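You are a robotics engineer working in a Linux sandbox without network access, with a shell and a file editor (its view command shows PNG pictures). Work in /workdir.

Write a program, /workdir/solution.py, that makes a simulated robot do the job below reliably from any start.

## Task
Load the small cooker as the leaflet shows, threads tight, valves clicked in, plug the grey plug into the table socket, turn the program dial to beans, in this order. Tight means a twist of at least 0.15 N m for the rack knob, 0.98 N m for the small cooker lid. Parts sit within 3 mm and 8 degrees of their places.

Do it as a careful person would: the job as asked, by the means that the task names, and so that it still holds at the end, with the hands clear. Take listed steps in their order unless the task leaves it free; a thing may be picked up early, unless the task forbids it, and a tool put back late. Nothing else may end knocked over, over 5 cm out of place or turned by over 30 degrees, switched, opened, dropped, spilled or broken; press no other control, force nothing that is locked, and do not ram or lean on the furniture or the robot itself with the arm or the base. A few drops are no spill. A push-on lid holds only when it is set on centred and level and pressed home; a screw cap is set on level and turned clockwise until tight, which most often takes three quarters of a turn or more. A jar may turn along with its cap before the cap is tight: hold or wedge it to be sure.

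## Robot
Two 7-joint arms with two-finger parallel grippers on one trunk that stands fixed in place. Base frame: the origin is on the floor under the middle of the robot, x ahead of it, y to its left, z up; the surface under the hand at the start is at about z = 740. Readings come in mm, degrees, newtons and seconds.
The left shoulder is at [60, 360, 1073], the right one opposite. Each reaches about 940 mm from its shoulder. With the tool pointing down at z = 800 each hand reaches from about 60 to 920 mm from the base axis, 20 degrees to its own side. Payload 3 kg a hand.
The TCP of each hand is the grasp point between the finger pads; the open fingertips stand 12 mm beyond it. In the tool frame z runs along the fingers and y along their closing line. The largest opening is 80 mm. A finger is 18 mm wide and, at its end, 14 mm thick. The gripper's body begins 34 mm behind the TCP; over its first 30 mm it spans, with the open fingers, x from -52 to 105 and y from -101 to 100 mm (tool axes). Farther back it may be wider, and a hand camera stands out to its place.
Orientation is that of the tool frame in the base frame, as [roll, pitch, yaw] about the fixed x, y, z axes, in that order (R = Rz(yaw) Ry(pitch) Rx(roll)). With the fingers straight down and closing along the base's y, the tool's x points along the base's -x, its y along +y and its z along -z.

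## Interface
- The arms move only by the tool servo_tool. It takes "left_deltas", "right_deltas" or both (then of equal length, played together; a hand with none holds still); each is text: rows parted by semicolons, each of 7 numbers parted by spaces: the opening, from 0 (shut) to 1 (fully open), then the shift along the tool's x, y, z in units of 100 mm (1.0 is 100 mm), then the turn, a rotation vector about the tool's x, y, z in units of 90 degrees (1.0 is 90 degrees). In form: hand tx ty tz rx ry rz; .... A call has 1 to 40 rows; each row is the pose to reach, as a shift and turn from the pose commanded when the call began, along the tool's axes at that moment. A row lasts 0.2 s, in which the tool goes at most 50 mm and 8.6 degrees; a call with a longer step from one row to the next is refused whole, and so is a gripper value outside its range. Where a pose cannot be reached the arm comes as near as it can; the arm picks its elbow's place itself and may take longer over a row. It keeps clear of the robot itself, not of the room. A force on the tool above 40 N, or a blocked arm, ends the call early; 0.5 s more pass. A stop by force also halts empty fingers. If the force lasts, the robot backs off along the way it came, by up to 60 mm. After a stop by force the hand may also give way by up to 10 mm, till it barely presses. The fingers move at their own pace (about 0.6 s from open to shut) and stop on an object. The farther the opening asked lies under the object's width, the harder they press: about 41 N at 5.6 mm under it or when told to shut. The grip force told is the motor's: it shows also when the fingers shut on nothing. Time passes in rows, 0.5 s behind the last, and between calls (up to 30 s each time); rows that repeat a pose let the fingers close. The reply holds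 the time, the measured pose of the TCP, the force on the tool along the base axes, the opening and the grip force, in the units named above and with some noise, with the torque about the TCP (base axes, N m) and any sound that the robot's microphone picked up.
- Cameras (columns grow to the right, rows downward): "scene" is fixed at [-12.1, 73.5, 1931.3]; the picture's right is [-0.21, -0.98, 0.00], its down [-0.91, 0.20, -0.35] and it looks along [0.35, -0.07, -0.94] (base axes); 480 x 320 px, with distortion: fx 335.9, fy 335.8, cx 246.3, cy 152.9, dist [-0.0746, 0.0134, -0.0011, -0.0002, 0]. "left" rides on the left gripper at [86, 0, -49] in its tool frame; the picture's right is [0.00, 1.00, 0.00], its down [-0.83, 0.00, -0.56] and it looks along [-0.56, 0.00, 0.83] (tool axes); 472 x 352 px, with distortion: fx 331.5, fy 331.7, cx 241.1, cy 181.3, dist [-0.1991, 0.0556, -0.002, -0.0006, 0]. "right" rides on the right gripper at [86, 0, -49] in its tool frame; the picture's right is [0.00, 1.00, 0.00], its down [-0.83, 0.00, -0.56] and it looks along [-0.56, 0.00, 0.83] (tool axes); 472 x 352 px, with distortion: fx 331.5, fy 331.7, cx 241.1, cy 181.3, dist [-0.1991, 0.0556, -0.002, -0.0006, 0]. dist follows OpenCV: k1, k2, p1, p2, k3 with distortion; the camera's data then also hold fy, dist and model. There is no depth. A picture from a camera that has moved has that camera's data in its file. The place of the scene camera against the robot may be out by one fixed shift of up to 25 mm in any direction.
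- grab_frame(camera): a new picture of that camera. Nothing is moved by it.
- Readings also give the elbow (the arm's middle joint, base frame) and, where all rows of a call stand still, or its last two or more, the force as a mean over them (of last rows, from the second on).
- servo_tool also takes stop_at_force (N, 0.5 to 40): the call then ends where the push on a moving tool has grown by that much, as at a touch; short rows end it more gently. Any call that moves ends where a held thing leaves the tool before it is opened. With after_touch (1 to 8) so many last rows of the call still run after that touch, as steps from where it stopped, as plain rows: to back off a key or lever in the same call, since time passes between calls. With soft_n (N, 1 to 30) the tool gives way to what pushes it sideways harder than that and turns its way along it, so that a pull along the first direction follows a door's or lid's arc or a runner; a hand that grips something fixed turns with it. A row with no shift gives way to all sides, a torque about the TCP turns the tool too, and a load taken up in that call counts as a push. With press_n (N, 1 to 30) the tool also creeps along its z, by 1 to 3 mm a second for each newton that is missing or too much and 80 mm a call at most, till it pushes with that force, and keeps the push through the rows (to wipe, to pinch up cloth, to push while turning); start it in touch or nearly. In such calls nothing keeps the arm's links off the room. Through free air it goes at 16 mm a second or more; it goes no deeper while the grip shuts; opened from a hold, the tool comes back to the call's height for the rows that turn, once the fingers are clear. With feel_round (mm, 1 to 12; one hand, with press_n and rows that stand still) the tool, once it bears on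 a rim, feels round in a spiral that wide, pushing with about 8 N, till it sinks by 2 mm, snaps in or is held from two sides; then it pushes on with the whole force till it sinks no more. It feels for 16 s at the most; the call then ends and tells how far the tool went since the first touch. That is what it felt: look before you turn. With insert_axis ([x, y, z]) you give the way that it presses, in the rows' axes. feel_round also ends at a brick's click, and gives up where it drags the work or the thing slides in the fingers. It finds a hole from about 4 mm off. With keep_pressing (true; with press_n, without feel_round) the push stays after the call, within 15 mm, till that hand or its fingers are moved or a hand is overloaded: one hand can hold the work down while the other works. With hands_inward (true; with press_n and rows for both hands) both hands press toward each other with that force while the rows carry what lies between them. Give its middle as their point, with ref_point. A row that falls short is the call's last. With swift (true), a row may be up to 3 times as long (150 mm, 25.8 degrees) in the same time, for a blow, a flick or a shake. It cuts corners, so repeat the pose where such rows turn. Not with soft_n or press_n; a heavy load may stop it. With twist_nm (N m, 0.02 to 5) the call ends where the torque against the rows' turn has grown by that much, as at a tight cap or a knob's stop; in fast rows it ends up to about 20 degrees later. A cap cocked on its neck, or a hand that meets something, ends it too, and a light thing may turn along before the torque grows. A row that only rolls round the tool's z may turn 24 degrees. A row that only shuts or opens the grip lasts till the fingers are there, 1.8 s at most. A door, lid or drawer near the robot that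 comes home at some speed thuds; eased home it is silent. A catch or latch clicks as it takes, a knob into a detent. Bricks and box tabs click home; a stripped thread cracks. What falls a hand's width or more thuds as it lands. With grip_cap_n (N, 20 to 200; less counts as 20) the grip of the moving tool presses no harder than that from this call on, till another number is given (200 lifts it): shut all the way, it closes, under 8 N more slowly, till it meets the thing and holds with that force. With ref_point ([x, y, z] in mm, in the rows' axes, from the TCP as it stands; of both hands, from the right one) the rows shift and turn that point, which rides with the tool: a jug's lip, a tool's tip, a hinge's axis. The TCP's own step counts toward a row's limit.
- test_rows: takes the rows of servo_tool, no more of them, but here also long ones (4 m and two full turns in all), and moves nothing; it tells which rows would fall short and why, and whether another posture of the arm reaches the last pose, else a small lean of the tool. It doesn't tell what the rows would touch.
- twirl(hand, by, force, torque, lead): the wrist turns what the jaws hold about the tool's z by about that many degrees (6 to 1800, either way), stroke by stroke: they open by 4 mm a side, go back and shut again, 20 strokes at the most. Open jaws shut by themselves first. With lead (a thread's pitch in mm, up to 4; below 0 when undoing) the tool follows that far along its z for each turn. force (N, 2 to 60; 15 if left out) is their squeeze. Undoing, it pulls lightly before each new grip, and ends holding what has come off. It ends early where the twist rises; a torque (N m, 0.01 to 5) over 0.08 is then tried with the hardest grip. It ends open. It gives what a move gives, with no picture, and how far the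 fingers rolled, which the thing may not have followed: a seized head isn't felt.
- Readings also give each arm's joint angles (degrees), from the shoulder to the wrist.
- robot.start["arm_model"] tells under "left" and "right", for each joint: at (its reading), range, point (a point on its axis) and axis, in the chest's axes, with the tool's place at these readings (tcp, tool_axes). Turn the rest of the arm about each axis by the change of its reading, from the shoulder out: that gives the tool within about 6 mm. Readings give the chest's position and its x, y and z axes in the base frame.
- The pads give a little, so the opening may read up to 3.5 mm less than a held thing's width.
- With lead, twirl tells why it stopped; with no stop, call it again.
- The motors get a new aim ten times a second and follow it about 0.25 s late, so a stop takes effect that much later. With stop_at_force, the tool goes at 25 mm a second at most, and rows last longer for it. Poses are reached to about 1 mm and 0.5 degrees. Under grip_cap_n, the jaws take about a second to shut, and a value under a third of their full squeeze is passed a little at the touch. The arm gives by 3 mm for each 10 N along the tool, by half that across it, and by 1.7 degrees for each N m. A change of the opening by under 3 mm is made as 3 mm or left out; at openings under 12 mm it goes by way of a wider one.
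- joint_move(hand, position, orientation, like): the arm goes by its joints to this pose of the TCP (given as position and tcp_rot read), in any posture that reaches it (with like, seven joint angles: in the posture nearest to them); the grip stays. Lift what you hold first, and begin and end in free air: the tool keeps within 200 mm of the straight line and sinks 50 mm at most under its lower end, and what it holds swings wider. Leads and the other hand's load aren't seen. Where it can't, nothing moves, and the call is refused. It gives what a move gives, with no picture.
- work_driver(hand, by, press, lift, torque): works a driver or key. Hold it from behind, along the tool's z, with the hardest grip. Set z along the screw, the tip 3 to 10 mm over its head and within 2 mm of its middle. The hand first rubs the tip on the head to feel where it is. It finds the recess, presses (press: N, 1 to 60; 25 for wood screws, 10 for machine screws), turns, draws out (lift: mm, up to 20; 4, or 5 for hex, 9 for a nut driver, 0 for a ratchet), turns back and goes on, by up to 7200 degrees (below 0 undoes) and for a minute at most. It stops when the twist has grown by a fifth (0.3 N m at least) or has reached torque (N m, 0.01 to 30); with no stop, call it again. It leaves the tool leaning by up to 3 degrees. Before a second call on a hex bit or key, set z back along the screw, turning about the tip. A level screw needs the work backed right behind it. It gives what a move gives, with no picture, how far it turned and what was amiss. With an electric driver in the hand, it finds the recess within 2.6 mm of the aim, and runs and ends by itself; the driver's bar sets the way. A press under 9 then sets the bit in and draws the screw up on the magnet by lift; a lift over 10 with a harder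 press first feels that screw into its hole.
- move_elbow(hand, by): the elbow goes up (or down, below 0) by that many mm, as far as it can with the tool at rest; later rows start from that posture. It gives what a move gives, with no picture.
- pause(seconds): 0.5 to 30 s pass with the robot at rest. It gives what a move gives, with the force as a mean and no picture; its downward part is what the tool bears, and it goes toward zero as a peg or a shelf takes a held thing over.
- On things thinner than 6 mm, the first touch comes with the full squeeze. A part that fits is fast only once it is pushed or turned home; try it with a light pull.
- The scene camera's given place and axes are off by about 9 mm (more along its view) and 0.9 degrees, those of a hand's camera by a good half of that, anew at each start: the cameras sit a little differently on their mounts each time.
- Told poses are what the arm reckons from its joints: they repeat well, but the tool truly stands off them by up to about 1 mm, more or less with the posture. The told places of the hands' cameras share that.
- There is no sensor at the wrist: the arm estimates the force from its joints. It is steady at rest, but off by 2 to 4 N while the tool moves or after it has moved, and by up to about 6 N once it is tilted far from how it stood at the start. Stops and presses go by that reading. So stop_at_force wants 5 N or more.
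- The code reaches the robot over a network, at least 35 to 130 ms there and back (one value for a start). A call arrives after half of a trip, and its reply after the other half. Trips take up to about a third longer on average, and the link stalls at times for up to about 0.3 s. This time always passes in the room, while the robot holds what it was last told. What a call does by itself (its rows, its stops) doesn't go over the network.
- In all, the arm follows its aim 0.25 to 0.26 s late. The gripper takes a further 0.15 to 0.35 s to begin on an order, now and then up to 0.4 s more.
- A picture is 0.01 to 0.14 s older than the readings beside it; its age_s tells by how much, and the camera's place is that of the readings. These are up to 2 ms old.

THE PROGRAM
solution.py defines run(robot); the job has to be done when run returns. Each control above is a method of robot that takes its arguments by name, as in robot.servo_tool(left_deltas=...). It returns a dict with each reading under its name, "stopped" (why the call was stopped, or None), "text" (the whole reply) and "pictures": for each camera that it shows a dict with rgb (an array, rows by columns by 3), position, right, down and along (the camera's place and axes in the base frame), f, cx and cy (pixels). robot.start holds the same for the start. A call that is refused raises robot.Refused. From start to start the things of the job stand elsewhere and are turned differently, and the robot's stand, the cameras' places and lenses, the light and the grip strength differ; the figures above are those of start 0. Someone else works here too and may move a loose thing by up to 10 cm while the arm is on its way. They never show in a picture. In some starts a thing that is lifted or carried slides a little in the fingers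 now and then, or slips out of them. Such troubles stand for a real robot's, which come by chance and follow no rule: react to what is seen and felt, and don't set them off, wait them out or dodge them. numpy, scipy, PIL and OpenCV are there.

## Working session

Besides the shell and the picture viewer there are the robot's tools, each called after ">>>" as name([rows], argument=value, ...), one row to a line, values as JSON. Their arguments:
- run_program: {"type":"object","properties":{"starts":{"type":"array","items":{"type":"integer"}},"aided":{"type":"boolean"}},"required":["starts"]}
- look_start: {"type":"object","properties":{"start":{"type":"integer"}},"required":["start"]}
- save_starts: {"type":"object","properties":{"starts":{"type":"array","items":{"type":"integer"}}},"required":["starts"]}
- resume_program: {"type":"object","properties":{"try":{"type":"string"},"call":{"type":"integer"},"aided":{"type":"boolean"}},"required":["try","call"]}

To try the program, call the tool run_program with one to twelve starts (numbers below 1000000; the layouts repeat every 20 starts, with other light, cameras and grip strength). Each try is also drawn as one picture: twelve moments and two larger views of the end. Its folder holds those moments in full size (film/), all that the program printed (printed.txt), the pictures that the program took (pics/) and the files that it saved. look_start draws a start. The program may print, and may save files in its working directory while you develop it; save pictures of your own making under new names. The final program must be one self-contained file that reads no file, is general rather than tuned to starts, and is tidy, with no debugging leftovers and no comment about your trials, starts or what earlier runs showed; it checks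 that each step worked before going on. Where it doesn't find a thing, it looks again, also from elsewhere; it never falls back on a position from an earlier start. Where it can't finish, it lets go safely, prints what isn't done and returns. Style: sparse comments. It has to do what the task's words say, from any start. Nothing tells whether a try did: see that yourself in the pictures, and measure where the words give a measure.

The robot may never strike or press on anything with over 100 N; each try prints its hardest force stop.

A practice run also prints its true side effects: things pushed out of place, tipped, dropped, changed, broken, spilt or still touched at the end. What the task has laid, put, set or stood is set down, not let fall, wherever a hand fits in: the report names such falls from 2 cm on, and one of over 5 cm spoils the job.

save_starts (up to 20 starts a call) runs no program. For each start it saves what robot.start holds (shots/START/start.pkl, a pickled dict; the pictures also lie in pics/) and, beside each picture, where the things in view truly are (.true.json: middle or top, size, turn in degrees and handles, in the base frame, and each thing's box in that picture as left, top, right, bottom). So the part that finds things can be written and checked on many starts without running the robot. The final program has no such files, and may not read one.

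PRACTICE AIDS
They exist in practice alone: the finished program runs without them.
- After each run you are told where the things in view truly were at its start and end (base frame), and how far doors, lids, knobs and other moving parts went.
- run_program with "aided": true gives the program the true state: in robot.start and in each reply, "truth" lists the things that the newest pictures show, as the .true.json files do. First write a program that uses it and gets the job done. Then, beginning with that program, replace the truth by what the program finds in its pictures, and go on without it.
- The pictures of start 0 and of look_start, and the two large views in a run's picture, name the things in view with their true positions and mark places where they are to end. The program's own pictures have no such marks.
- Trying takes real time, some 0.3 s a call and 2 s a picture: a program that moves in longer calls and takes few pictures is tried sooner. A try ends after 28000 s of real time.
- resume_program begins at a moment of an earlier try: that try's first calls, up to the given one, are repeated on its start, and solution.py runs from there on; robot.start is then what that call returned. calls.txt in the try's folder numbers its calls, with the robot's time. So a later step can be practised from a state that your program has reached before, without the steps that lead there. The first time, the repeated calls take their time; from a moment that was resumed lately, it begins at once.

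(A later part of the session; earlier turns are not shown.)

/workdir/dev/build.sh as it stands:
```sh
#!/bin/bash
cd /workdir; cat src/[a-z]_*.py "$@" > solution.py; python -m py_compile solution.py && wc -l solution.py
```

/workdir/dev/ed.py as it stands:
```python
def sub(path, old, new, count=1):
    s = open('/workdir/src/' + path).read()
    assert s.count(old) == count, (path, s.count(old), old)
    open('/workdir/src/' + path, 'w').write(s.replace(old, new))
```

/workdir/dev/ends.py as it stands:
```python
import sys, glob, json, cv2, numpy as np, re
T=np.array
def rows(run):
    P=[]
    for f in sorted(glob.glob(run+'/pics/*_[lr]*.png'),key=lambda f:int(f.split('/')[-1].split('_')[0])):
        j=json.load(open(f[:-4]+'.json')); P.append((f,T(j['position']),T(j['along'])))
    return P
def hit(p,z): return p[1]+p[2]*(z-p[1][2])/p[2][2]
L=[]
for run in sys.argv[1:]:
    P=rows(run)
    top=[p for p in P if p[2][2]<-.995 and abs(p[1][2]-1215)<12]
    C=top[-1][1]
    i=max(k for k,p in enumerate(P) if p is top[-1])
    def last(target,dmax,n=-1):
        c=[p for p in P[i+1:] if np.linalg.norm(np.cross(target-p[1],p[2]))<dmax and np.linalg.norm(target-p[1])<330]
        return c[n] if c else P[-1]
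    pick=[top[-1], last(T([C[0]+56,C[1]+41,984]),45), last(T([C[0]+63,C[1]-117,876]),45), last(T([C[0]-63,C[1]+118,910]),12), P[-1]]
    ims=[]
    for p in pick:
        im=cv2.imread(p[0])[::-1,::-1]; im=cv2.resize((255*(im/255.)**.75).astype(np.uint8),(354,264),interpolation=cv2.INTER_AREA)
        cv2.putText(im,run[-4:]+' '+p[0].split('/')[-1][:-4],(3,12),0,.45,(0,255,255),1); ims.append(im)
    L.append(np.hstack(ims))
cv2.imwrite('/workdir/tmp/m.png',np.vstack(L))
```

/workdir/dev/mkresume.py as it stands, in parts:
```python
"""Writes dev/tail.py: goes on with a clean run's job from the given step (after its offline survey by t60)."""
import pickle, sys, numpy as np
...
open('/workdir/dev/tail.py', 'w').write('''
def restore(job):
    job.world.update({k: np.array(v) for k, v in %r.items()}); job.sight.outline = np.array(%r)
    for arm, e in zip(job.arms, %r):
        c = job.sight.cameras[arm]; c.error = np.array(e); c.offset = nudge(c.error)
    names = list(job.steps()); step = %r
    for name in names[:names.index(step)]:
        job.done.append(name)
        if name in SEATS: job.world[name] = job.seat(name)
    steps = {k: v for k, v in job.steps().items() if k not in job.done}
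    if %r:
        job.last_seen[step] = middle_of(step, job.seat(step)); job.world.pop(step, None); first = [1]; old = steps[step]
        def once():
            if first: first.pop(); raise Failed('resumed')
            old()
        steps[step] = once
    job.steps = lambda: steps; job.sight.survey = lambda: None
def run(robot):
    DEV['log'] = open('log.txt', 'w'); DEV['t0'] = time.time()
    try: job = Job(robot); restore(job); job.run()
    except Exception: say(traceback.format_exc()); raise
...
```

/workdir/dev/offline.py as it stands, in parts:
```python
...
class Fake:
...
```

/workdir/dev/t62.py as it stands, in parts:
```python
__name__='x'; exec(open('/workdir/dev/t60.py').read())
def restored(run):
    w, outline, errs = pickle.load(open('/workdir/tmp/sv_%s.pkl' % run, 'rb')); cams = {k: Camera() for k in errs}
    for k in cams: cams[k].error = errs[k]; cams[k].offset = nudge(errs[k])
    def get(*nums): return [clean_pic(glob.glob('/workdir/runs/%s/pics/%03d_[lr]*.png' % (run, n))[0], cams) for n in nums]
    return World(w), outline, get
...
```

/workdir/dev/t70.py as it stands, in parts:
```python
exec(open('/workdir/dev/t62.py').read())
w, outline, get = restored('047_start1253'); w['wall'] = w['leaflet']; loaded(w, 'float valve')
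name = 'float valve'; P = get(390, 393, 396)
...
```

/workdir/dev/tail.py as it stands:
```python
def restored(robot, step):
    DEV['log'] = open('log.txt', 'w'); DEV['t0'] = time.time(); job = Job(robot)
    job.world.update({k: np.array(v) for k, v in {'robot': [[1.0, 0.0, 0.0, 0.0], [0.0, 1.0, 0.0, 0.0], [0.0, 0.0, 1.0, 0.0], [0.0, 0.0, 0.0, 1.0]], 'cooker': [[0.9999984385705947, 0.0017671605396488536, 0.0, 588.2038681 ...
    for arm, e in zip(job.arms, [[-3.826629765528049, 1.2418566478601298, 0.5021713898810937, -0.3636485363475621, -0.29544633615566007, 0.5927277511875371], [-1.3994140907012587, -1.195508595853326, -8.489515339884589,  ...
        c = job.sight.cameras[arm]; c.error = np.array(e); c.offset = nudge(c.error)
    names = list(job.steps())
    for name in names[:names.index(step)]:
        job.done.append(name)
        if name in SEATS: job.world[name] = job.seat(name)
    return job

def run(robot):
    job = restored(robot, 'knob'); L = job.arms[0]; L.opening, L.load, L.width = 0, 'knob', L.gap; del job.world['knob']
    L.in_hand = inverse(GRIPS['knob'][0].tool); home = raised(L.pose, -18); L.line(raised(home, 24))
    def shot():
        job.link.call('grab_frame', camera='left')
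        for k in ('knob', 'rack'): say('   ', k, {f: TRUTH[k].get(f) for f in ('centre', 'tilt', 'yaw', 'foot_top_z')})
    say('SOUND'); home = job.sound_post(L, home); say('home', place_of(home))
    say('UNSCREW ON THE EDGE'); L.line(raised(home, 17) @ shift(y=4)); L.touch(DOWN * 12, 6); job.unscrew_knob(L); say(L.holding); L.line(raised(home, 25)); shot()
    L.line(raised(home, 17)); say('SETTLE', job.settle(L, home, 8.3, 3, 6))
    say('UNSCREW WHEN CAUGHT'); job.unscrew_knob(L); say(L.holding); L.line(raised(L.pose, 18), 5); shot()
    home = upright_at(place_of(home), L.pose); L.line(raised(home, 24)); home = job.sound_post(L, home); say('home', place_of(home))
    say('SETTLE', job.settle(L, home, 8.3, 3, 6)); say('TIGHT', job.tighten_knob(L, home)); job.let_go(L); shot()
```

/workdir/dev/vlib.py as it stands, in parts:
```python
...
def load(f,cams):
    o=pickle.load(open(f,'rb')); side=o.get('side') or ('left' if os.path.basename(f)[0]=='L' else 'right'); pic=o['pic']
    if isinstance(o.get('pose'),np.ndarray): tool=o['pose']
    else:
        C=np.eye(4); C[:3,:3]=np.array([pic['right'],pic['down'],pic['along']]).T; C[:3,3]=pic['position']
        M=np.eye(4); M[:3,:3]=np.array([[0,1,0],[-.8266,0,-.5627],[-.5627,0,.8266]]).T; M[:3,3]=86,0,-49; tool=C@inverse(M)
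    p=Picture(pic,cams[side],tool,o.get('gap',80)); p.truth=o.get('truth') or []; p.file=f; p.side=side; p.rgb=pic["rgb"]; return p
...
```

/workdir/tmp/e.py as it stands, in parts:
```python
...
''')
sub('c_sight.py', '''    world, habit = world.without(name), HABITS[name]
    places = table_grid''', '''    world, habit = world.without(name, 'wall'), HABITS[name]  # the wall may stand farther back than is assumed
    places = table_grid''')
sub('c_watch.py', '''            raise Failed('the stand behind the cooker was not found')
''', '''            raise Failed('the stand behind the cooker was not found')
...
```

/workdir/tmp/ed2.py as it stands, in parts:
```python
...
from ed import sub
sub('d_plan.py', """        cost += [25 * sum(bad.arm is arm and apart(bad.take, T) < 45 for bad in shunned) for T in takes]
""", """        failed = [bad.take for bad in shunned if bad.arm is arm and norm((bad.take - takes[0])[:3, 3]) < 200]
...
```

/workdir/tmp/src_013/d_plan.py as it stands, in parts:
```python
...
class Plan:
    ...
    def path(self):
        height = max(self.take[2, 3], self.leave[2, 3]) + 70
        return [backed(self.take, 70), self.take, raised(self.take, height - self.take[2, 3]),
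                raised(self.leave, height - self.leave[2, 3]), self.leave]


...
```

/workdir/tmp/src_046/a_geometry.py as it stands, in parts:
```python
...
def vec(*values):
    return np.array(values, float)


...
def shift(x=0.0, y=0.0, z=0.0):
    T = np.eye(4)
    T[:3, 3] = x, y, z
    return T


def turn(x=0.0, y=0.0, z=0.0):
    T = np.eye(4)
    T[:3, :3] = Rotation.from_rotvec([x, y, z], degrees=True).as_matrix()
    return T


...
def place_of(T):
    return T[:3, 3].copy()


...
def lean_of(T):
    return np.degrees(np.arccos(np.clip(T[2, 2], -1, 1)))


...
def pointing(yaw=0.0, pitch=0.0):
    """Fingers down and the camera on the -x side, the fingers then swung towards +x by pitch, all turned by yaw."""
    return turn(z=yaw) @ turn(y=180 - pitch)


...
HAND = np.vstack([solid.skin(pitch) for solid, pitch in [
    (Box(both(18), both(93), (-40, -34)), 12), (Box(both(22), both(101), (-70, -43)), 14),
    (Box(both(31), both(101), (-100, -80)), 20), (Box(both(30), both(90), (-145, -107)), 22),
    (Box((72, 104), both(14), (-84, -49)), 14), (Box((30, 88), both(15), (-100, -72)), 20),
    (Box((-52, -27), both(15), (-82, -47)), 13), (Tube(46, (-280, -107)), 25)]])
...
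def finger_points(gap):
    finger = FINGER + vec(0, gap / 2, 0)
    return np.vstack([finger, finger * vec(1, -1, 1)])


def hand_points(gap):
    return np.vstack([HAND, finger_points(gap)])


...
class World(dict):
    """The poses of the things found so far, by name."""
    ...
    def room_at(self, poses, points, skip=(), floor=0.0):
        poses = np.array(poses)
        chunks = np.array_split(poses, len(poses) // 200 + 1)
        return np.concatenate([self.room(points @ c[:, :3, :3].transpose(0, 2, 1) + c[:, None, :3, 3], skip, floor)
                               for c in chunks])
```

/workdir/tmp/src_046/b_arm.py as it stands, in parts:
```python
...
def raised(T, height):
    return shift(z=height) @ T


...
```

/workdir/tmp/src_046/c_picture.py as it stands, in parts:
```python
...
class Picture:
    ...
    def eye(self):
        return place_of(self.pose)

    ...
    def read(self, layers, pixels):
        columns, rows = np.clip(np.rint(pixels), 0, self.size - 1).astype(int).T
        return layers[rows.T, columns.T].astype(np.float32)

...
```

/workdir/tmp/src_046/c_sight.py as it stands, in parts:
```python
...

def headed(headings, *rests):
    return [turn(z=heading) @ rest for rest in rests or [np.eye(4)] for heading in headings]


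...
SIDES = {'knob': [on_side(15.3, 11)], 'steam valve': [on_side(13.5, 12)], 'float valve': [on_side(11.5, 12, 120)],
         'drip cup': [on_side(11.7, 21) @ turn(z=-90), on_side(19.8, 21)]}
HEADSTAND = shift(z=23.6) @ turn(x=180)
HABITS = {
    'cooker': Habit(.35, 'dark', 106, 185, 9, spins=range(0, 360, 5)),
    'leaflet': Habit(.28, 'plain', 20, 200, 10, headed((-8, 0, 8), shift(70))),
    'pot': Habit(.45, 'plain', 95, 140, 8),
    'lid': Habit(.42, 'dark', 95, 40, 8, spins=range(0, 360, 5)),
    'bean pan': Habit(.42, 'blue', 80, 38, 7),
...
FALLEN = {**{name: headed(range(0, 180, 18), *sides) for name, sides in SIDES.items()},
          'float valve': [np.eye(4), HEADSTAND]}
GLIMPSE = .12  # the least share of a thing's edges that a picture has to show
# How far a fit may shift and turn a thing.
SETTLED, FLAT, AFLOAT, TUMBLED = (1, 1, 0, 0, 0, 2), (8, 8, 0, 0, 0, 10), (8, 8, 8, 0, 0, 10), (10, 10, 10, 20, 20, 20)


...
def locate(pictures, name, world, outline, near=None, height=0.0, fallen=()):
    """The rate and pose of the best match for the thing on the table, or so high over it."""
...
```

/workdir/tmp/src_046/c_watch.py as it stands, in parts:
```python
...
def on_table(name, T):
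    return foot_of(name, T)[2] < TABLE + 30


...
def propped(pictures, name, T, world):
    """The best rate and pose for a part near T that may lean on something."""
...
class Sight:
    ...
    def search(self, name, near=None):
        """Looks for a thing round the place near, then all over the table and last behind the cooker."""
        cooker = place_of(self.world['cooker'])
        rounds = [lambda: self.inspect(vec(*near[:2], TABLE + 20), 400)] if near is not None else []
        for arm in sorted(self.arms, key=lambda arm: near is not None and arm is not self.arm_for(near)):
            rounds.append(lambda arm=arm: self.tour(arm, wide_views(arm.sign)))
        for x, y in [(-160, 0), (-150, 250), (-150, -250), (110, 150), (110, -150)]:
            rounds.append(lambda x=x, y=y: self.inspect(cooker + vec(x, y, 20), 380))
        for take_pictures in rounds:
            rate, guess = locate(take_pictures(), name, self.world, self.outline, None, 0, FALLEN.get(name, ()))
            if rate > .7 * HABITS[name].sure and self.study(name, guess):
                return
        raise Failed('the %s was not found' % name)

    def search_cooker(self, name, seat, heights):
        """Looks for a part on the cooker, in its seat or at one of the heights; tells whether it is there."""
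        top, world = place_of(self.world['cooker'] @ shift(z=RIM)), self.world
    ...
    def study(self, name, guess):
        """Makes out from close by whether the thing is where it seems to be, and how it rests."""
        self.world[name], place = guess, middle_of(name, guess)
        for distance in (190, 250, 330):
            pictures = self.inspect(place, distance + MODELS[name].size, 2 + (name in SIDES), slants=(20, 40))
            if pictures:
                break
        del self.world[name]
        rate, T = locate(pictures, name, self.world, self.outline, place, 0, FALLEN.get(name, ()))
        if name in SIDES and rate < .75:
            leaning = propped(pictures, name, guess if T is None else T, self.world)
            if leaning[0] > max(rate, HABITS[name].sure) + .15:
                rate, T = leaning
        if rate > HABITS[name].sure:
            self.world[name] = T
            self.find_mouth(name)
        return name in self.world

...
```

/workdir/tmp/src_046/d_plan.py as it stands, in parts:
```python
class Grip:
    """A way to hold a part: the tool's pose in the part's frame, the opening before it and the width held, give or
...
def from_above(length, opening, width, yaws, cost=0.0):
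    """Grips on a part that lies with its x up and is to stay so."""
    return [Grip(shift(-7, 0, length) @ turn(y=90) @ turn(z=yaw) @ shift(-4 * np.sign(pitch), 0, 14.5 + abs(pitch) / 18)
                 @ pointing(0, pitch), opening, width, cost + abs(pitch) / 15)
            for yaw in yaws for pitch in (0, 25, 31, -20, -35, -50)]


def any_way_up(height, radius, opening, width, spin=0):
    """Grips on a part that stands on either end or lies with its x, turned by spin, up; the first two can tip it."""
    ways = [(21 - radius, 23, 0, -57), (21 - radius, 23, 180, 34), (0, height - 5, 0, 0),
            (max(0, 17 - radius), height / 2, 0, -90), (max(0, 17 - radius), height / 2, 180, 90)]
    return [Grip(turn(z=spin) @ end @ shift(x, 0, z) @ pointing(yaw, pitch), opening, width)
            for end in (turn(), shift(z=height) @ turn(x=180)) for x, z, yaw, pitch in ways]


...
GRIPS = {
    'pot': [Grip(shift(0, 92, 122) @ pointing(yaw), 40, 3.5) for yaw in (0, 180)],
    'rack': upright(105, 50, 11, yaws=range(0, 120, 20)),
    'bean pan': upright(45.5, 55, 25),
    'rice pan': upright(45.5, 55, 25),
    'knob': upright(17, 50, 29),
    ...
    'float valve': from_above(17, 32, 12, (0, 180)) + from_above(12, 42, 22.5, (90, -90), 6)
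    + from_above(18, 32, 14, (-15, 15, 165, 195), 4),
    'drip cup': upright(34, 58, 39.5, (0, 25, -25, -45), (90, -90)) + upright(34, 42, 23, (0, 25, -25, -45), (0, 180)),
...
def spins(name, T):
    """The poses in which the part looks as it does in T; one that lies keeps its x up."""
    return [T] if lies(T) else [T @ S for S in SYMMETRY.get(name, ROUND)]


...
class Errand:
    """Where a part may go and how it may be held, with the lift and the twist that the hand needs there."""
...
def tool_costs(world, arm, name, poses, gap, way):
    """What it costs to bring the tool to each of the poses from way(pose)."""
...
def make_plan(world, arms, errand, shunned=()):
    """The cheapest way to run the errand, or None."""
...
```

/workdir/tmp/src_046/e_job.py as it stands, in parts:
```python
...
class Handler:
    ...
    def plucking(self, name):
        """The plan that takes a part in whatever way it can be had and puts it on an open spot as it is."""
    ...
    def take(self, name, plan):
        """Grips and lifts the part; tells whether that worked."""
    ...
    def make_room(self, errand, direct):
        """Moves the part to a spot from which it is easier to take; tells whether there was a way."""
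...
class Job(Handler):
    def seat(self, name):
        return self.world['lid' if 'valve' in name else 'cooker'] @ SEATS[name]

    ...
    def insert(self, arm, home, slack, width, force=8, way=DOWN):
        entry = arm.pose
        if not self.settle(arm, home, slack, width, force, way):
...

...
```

```bash
cd /workdir; export OMP_NUM_THREADS=1 OPENBLAS_NUM_THREADS=1; python - <<'E'
import sys; sys.path.insert(0,'/workdir/dev')
from ed import sub
sub('c_sight.py', '''def headed(headings, *rests):''', '''def on_edge(radius, height, lean):
    sine = np.sin(np.radians(lean))
    return shift(-height * sine, 0, radius * sine) @ turn(y=lean)


def headed(headings, *rests):''')
sub('c_sight.py', '''          'float valve': [np.eye(4), HEADSTAND]}
''', '''          'float valve': [np.eye(4), HEADSTAND]}
LEANING = {name: headed(range(0, 360, 45), on_edge(*sizes)) for name, sizes in {
    'pot': (90, 140, 15), 'lid': (111, 40, 9), 'bean pan': (79, 38, 13), 'rice pan': (79, 38, 13),
    'rack': (66, 15, 13)}.items()}
''')
sub('c_watch.py', '''        for take_pictures in rounds:
            rate, guess = locate(take_pictures(), name, self.world, self.outline, None, 0, FALLEN.get(name, ()))
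''', '''        for take_pictures in rounds:
            pictures = take_pictures()
            rate, guess = locate(pictures, name, self.world, self.outline, None, 0, FALLEN.get(name, ()))
            if name in LEANING and rate < .6:
                leaning = locate(pictures, name, self.world, self.outline, None, 0, LEANING[name])
                if leaning[0] > max(rate + .1, HABITS[name].sure):
                    rate, guess = leaning
''')
sub('c_watch.py', '''        if name in SIDES and rate < .75:
            leaning = propped(pictures, name, guess if T is None else T, self.world)
''', '''        leans = name in LEANING and lean_of(guess) > 5
        if (name in SIDES or leans) and rate < .75:
            leaning = propped(pictures, name, guess if T is None or leans else T, self.world)
''')
sub('d_plan.py', '''def any_way_up(''', '''def by_the_pin():
    """Grips with the fingertips on a float valve that lies with its head against something."""
    return [Grip(shift(-7, 0, 6) @ turn(y=90) @ turn(z=yaw) @ shift(4, 0, 17.5) @ pointing(0, -55), 24, 8, 12, 5)
            for yaw in (0, 15, -15)]


def any_way_up(''')
sub('d_plan.py', '''    + from_above(18, 32, 14, (-15, 15, 165, 195), 4),''', '''    + from_above(18, 32, 14, (-15, 15, 165, 195), 4) + by_the_pin(),''')
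E
grep -n "def holding" -A6 src/b_arm.py; grep -n "def jaws" -A14 src/b_arm.py; cat dev/offline.py | head -30
cat > dev/t72.py <<'E'
exec(open('/workdir/dev/t62.py').read())
def show(p): return None if p is None else (p.arm.side, round(p.cost), p.grip.width, p.grip.cost, place_of(p.take), p.take[:3, 2], place_of(p.leave))
if sys.argv[1] == 'v':
    job = Job(Fake(13)); w, job.sight.outline = pickle.load(open('/workdir/tmp/w1253.pkl', 'rb')); job.world.update(w); w = job.world; name = 'float valve'
    for g in by_the_pin():
        tool = w[name] @ g.tool
        print(w.room_at([tool], finger_points(24), [name], floor=15), w.room_at([tool], HAND, [name], floor=15), World().room_at([tool], hand_points(24)), [tool_costs(w, a, name, [tool], 24, backed) for a in job.arms])
    errand = Errand(name, spins(name, raised(job.seat(name), 4)), GRIPS[name], 37)
    job.move_aside = lambda name, plan: print('aside', show(plan))
    print(job.make_room(errand, None))
    print(show(job.plucking(name)))
else:
    w, outline, get = restored('047_start1252'); w['wall'] = w['leaflet']; w.pop('pot')
    job = Job(Fake(12)); job.world.update(w); job.sight.outline = outline; sets = [get(92, 95), get(92, 95)]
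    job.sight.inspect = lambda *a, **k: sets.pop(0)
    job.sight.search('pot', vec(740, 300, 800)); T = job.world['pot']; print(T @ vec(0, 0, 70, 1), lean_of(T), on_table('pot', T))
    print(show(make_plan(job.world, job.arms, Errand('pot', spins('pot', raised(job.seat('pot'), 17)), GRIPS['pot'], 146))))
E
(python dev/t72.py v > tmp/o70.txt 2>&1 & python dev/t72.py p > tmp/o71.txt 2>&1; wait); cat tmp/o70.txt tmp/o71.txt
```

```text
169:    def holding(self):
170-        return self.load is not None and self.opening == 0 and self.gap > 1.5
171-
172-    def grip_changed(self):
173-        """The lid's handle pries the fingers apart as it is twisted; no other load should."""
174-        change = self.gap - (self.width or self.gap)
175-        return change < -2 or change > 3 and self.load != 'lid'
216:    def jaws(self, opening, **options):
217-        self.opening = opening
218-        return self.play([self.pose] * 3, **options)
219-
220-    def feel(self, way, force, width):
221-        """Feels round for the opening ahead and presses into it."""
222-        self.play([self.pose] * 5, press_n=force, feel_round=width, insert_axis=(way @ self.pose[:3, :3]).tolist())
223-
224-    def press(self, way, force, rows=8):
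225-        self.play([self.pose] * rows, press_n=force, insert_axis=(way @ self.pose[:3, :3]).tolist())
226-
227-    def short_of(self, goal, way):
228-        return (place_of(goal) - place_of(self.pose)) @ way
229-
230-    def points(self):
import os,sys,glob,json,pickle,time
os.chdir('/workdir/tmp')
exec(''.join(open(f).read() for f in sorted(glob.glob('/workdir/src/[a-z]_*.py')))+open('/workdir/dev/hooks.py').read())
class Fake:
    def __init__(s,n):
        s.start=pickle.load(open(f'/workdir/shots/{n}/start.pkl','rb'))
def layout(n):
    TRUTH.clear()
    for f in glob.glob(f'/workdir/shots/{n}/**/*.true.json',recursive=True):
        d=json.load(open(f)); note_truth({'truth':d if isinstance(d,list) else d.get('things',d)})
    for f in glob.glob(f'/workdir/runs/009_start{n}/[LR]_*.pkl'): note_truth(pickle.load(open(f,'rb')))
    w=World({k:true_pose(k) for k in TRUTH if k in SHAPES}); c=w['cooker']; w['dial']=c@DIAL
    w.setdefault('leaflet',c@shift(288)); w.setdefault('socket',c@shift(190.5,-420)); w.setdefault('block',c@shift(-220,-35))
    link=Link(Fake(n)); return w,[Arm(link,s,w) for s in ('left','right')]
def describe(T):
    z=T[:3,2]; return 'p%s tilt %.0f to az %.0f, cam az %.0f z%.1f'%(place_of(T).round(),180-lean_of(T),bearing(z),bearing(T[:3,0]),T[2,0])
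[7.58] [2.87] [1.36] [array([10044.19]), array([41.34])]
[3.91] [0.5] [1.36] [array([1053.11]), array([1049.32])]
[2.4] [-0.16] [1.36] [array([1056.44]), array([1052.67])]
False
('right', 56, 8, 12, array([ 489.24, -151.14,  757.  ]), array([ 0.33,  0.75, -0.57]), array([ 486.04, -398.97,  757.5 ]))
[786.17 441.91 832.89   1.  ] 18.133761668494405 True
('left', 8, 3.5, 0.0, array([711.06, 418.52, 903.46]), array([-0.26,  0.18, -0.95]), array([550.59,   1.58, 939.  ]))
```

```bash
cd /workdir; export OMP_NUM_THREADS=1; python - <<'E'
import subprocess
subprocess.run(['python','dev/mkresume.py','047_start1252','pot','lost']); a=open('dev/tail.py').read()
subprocess.run(['python','dev/mkresume.py','047_start1253','float valve','lost']); b=open('dev/tail.py').read()
fix=lambda s:s.replace("    for arm, e in zip(job.arms,","    job.world['wall'] = job.world['leaflet']\n    for arm, e in zip(job.arms,")
a=fix(a).split('def run(robot)')[0].replace('def restore(job)','def restore_a(job)')
b=fix(b).replace('def restore(job)','def restore_b(job)').replace('restore(job); job.run()',"(restore_a if robot.start['time_s'] < 300 else restore_b)(job); job.run()")
open('dev/tail.py','w').write(a+b)
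E
dev/build.sh dev/hooks.py dev/tail.py; tail -5 solution.py | cut -c1-200
```

```text
2403 solution.py
    job.steps = lambda: steps; job.sight.survey = lambda: None
def run(robot):
    DEV['log'] = open('log.txt', 'w'); DEV['t0'] = time.time()
    try: job = Job(robot); (restore_a if robot.start['time_s'] < 300 else restore_b)(job); job.run()
    except Exception: say(traceback.format_exc()); raise
```

>>> resume_program(try="047_start1253", call=337)

```text
start 1253: the program ran to its end; ended at 1092 s after 200 calls; force stops 0; side effects: none; picture: runs/048_start1253/film.png
truly, at the start (base frame, mm): small inner pot middle [629.0, 237.0, 810.0], turned -90.0 degrees; pan rack middle [380.0, 224.0, 796.0], turned 102.0 degrees; bean pan middle [601.0, 454.0, 761.0], turned -91.0 degrees; rice pan middle [387.0, 428.0, 761.0], turned -106.0 degrees; drip cup middle [322.0, -120.0, 761.0], turned 10.0 degrees; rice spoon middle [473.0, -540.0, 747.0], turned -84.0 degrees; rack knob middle [370.0, 92.0, 751.0], turned 94.0 degrees; small cooker lid middle [395.0, -339.0, 786.0], turned -54.0 degrees; steam valve middle [383.0, -31.0, 752.0], turned 176.0 degrees; grey plug middle [635.0, -444.0, 752.0], turned -90.0 degrees; table socket middle [742.0, -444.0, 787.0], turned -90.0 degrees; program dial middle [413.0, -24.0, 827.0], turned to 0.0 degrees (shut 0.0, open 210.0); small cooker cord middle [626.0, -274.0, 748.0]; small cooker middle [538.0, -26.0, 832.0], turned -90.0 degrees; leaflet middle [828.0, -24.0, 1033.0], turned -90.0 degrees
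truly, at the end (base frame, mm): drip cup middle [602.0, -142.0, 876.0], turned 28.0 degrees; rice spoon middle [476.0, 93.0, 910.0], turned 29.0 degrees; small cooker lid middle [540.0, -24.0, 972.0], turned -90.0 degrees; steam valve middle [596.0, -60.0, 986.0], turned -27.0 degrees; grey plug middle [720.0, -444.0, 787.0], turned -90.0 degrees; table socket middle [742.0, -444.0, 787.0], turned -90.0 degrees; program dial middle [413.0, -24.0, 827.0], turned to 210.0 degrees (shut 0.0, open 210.0); small cooker middle [538.0, -26.0, 832.0], turned -90.0 degrees; pin block middle [320.0, -59.0, 748.0], turned -90.0 degrees
truly, parts that move: program dial turns from 0 (shut) to 210 (open) degrees: 0 at the start, 0 to 210 on the way, 210 at the end
retry float valve resumed
Trying again, as resumed.
```

>>> resume_program(try="047_start1252", call=66)

```text
start 1252: the program ran to its end; ended at 1037 s after 455 calls; force stops 0; side effects: none; picture: runs/049_start1252/film.png
truly, at the start (base frame, mm): small inner pot middle [740.0, 294.0, 810.0], turned -96.0 degrees; pan rack middle [458.0, 289.0, 796.0], turned -76.0 degrees; bean pan middle [657.0, 516.0, 761.0], turned -94.0 degrees; rice pan middle [445.0, 510.0, 761.0], turned -85.0 degrees; drip cup middle [473.0, -62.0, 761.0], turned -105.0 degrees; rice spoon middle [479.0, -483.0, 747.0], turned -96.0 degrees; rack knob middle [444.0, 45.0, 751.0], turned 20.0 degrees; small cooker lid middle [495.0, -289.0, 786.0], turned -54.0 degrees; steam valve middle [576.0, 249.0, 752.0], turned -168.0 degrees; grey plug middle [735.0, -394.0, 752.0], turned -90.0 degrees; table socket middle [842.0, -394.0, 787.0], turned -90.0 degrees; program dial middle [513.0, 26.0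, 827.0], turned to 0.0 degrees (shut 0.0, open 210.0); small cooker middle [638.0, 24.0, 832.0], turned -90.0 degrees; leaflet middle [928.0, 27.0, 1033.0], turned -91.0 degrees; small cooker cord middle [727.0, -224.0, 748.0]
truly, at the end (base frame, mm): drip cup middle [703.0, -91.0, 876.0], turned 29.0 degrees; rice spoon middle [575.0, 142.0, 910.0], turned 29.0 degrees; small cooker lid middle [640.0, 26.0, 972.0], turned -89.0 degrees; steam valve middle [696.0, -9.0, 986.0], turned -165.0 degrees; float valve middle [695.0, 67.0, 984.0], turned 60.0 degrees; grey plug middle [820.0, -394.0, 787.0], turned -90.0 degrees; table socket middle [842.0, -394.0, 787.0], turned -90.0 degrees; program dial middle [512.0, 25.0, 827.0], turned to 210.0 degrees (shut 0.0, open 210.0); small cooker middle [638.0, 24.0, 832.0], turned -90.0 degrees; pin block middle [420.0, -9.0, 748.0], turned -90.0 degrees
truly, parts that move: program dial turns from 0 (shut) to 210 (open) degrees: 0 at the start, 0 to 210 on the way, 210 at the end
retry pot resumed
Trying again, as resumed.
retry bean pan the bean pan slipped in the hand
Trying again, as the bean pan slipped in the hand.
retry spoon there is no way to carry the spoon
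Trying again, as there is no way to carry the spoon.
```

```bash
cd /workdir; export OMP_NUM_THREADS=1; dev/build.sh; cp solution.py tmp/final_050.py; awk 'length>120' solution.py | wc -l; grep -c "DEV\|pickle\|truth\|open(" solution.py; diff tmp/final_046.py solution.py; uptime; ls -l --time-style=full-iso runs/04[6-9]*/film.png | awk '{print $7,$9}'; grep -n "twist\|click" runs/049_start1252/log.txt | cut -c1-200 | head -20; python dev/ends.py runs/047_start125{1,4,5,6,7,8,9} runs/047_start1280; python -c "
import cv2; im=cv2.imread('tmp/m.png'); cv2.imwrite('tmp/m_a.png',cv2.resize(im,None,fx=.8,fy=.8,interpolation=cv2.INTER_AREA))"
```

```text
2250 solution.py
0
0
972a973,977
> def on_edge(radius, height, lean):
>     sine = np.sin(np.radians(lean))
>     return shift(-height * sine, 0, radius * sine) @ turn(y=lean)
> 
> 
1001a1007,1009
> LEANING = {name: headed(range(0, 360, 45), on_edge(*sizes)) for name, sizes in {
>     'pot': (90, 140, 15), 'lid': (111, 40, 9), 'bean pan': (79, 38, 13), 'rice pan': (79, 38, 13),
>     'rack': (66, 15, 13)}.items()}
1315c1323,1328
<             rate, guess = locate(take_pictures(), name, self.world, self.outline, None, 0, FALLEN.get(name, ()))
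---
>             pictures = take_pictures()
>             rate, guess = locate(pictures, name, self.world, self.outline, None, 0, FALLEN.get(name, ()))
>             if name in LEANING and rate < .6:
>                 leaning = locate(pictures, name, self.world, self.outline, None, 0, LEANING[name])
>                 if leaning[0] > max(rate + .1, HABITS[name].sure):
>                     rate, guess = leaning
1343,1344c1356,1358
<         if name in SIDES and rate < .75:
<             leaning = propped(pictures, name, guess if T is None else T, self.world)
---
>         leans = name in LEANING and lean_of(guess) > 5
>         if (name in SIDES or leans) and rate < .75:
>             leaning = propped(pictures, name, guess if T is None or leans else T, self.world)
1427a1442,1447
> def by_the_pin():
>     """Grips with the fingertips on a float valve that lies with its head against something."""
>     return [Grip(shift(-7, 0, 6) @ turn(y=90) @ turn(z=yaw) @ shift(4, 0, 17.5) @ pointing(0, -55), 24, 8, 12, 5)
>             for yaw in (0, 15, -15)]
> 
> 
1461c1481
<     + from_above(18, 32, 14, (-15, 15, 165, 195), 4),
---
>     + from_above(18, 32, 14, (-15, 15, 165, 195), 4) + by_the_pin(),
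 17:26:56 up 23:22,  0 users,  load average: 0.00, 0.01, 0.00
00:00:00.000000000 runs/046_start1241/film.png
00:00:00.000000000 runs/046_start1242/film.png
00:00:00.000000000 runs/046_start1243/film.png
00:00:00.000000000 runs/046_start1244/film.png
00:00:00.000000000 runs/046_start1245/film.png
00:00:00.000000000 runs/046_start1246/film.png
00:00:00.000000000 runs/046_start1247/film.png
00:00:00.000000000 runs/046_start1248/film.png
00:00:00.000000000 runs/046_start1249/film.png
00:00:00.000000000 runs/046_start1250/film.png
00:00:00.000000000 runs/047_start1251/film.png
00:00:00.000000000 runs/047_start1252/film.png
00:00:00.000000000 runs/047_start1253/film.png
00:00:00.000000000 runs/047_start1254/film.png
00:00:00.000000000 runs/047_start1255/film.png
00:00:00.000000000 runs/047_start1256/film.png
00:00:00.000000000 runs/047_start1257/film.png
00:00:00.000000000 runs/047_start1258/film.png
00:00:00.000000000 runs/047_start1259/film.png
00:00:00.000000000 runs/047_start1280/film.png
00:00:00.000000000 runs/048_start1253/film.png
00:00:00.000000000 runs/049_start1252/film.png
207:#196 t613 twirl l {'by': 360, 'force': 20, 'torque': 0.25, 'lead': 1} p[639.9, 25.3, 920.7] r[-180.0, -0.1, 78.6] F[-0.1, -1.6, -0.1] M[0.32, 0.15, -0.36] gap 45.6 q[12, 32, 21, 98, -14, 52, -63] 
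```

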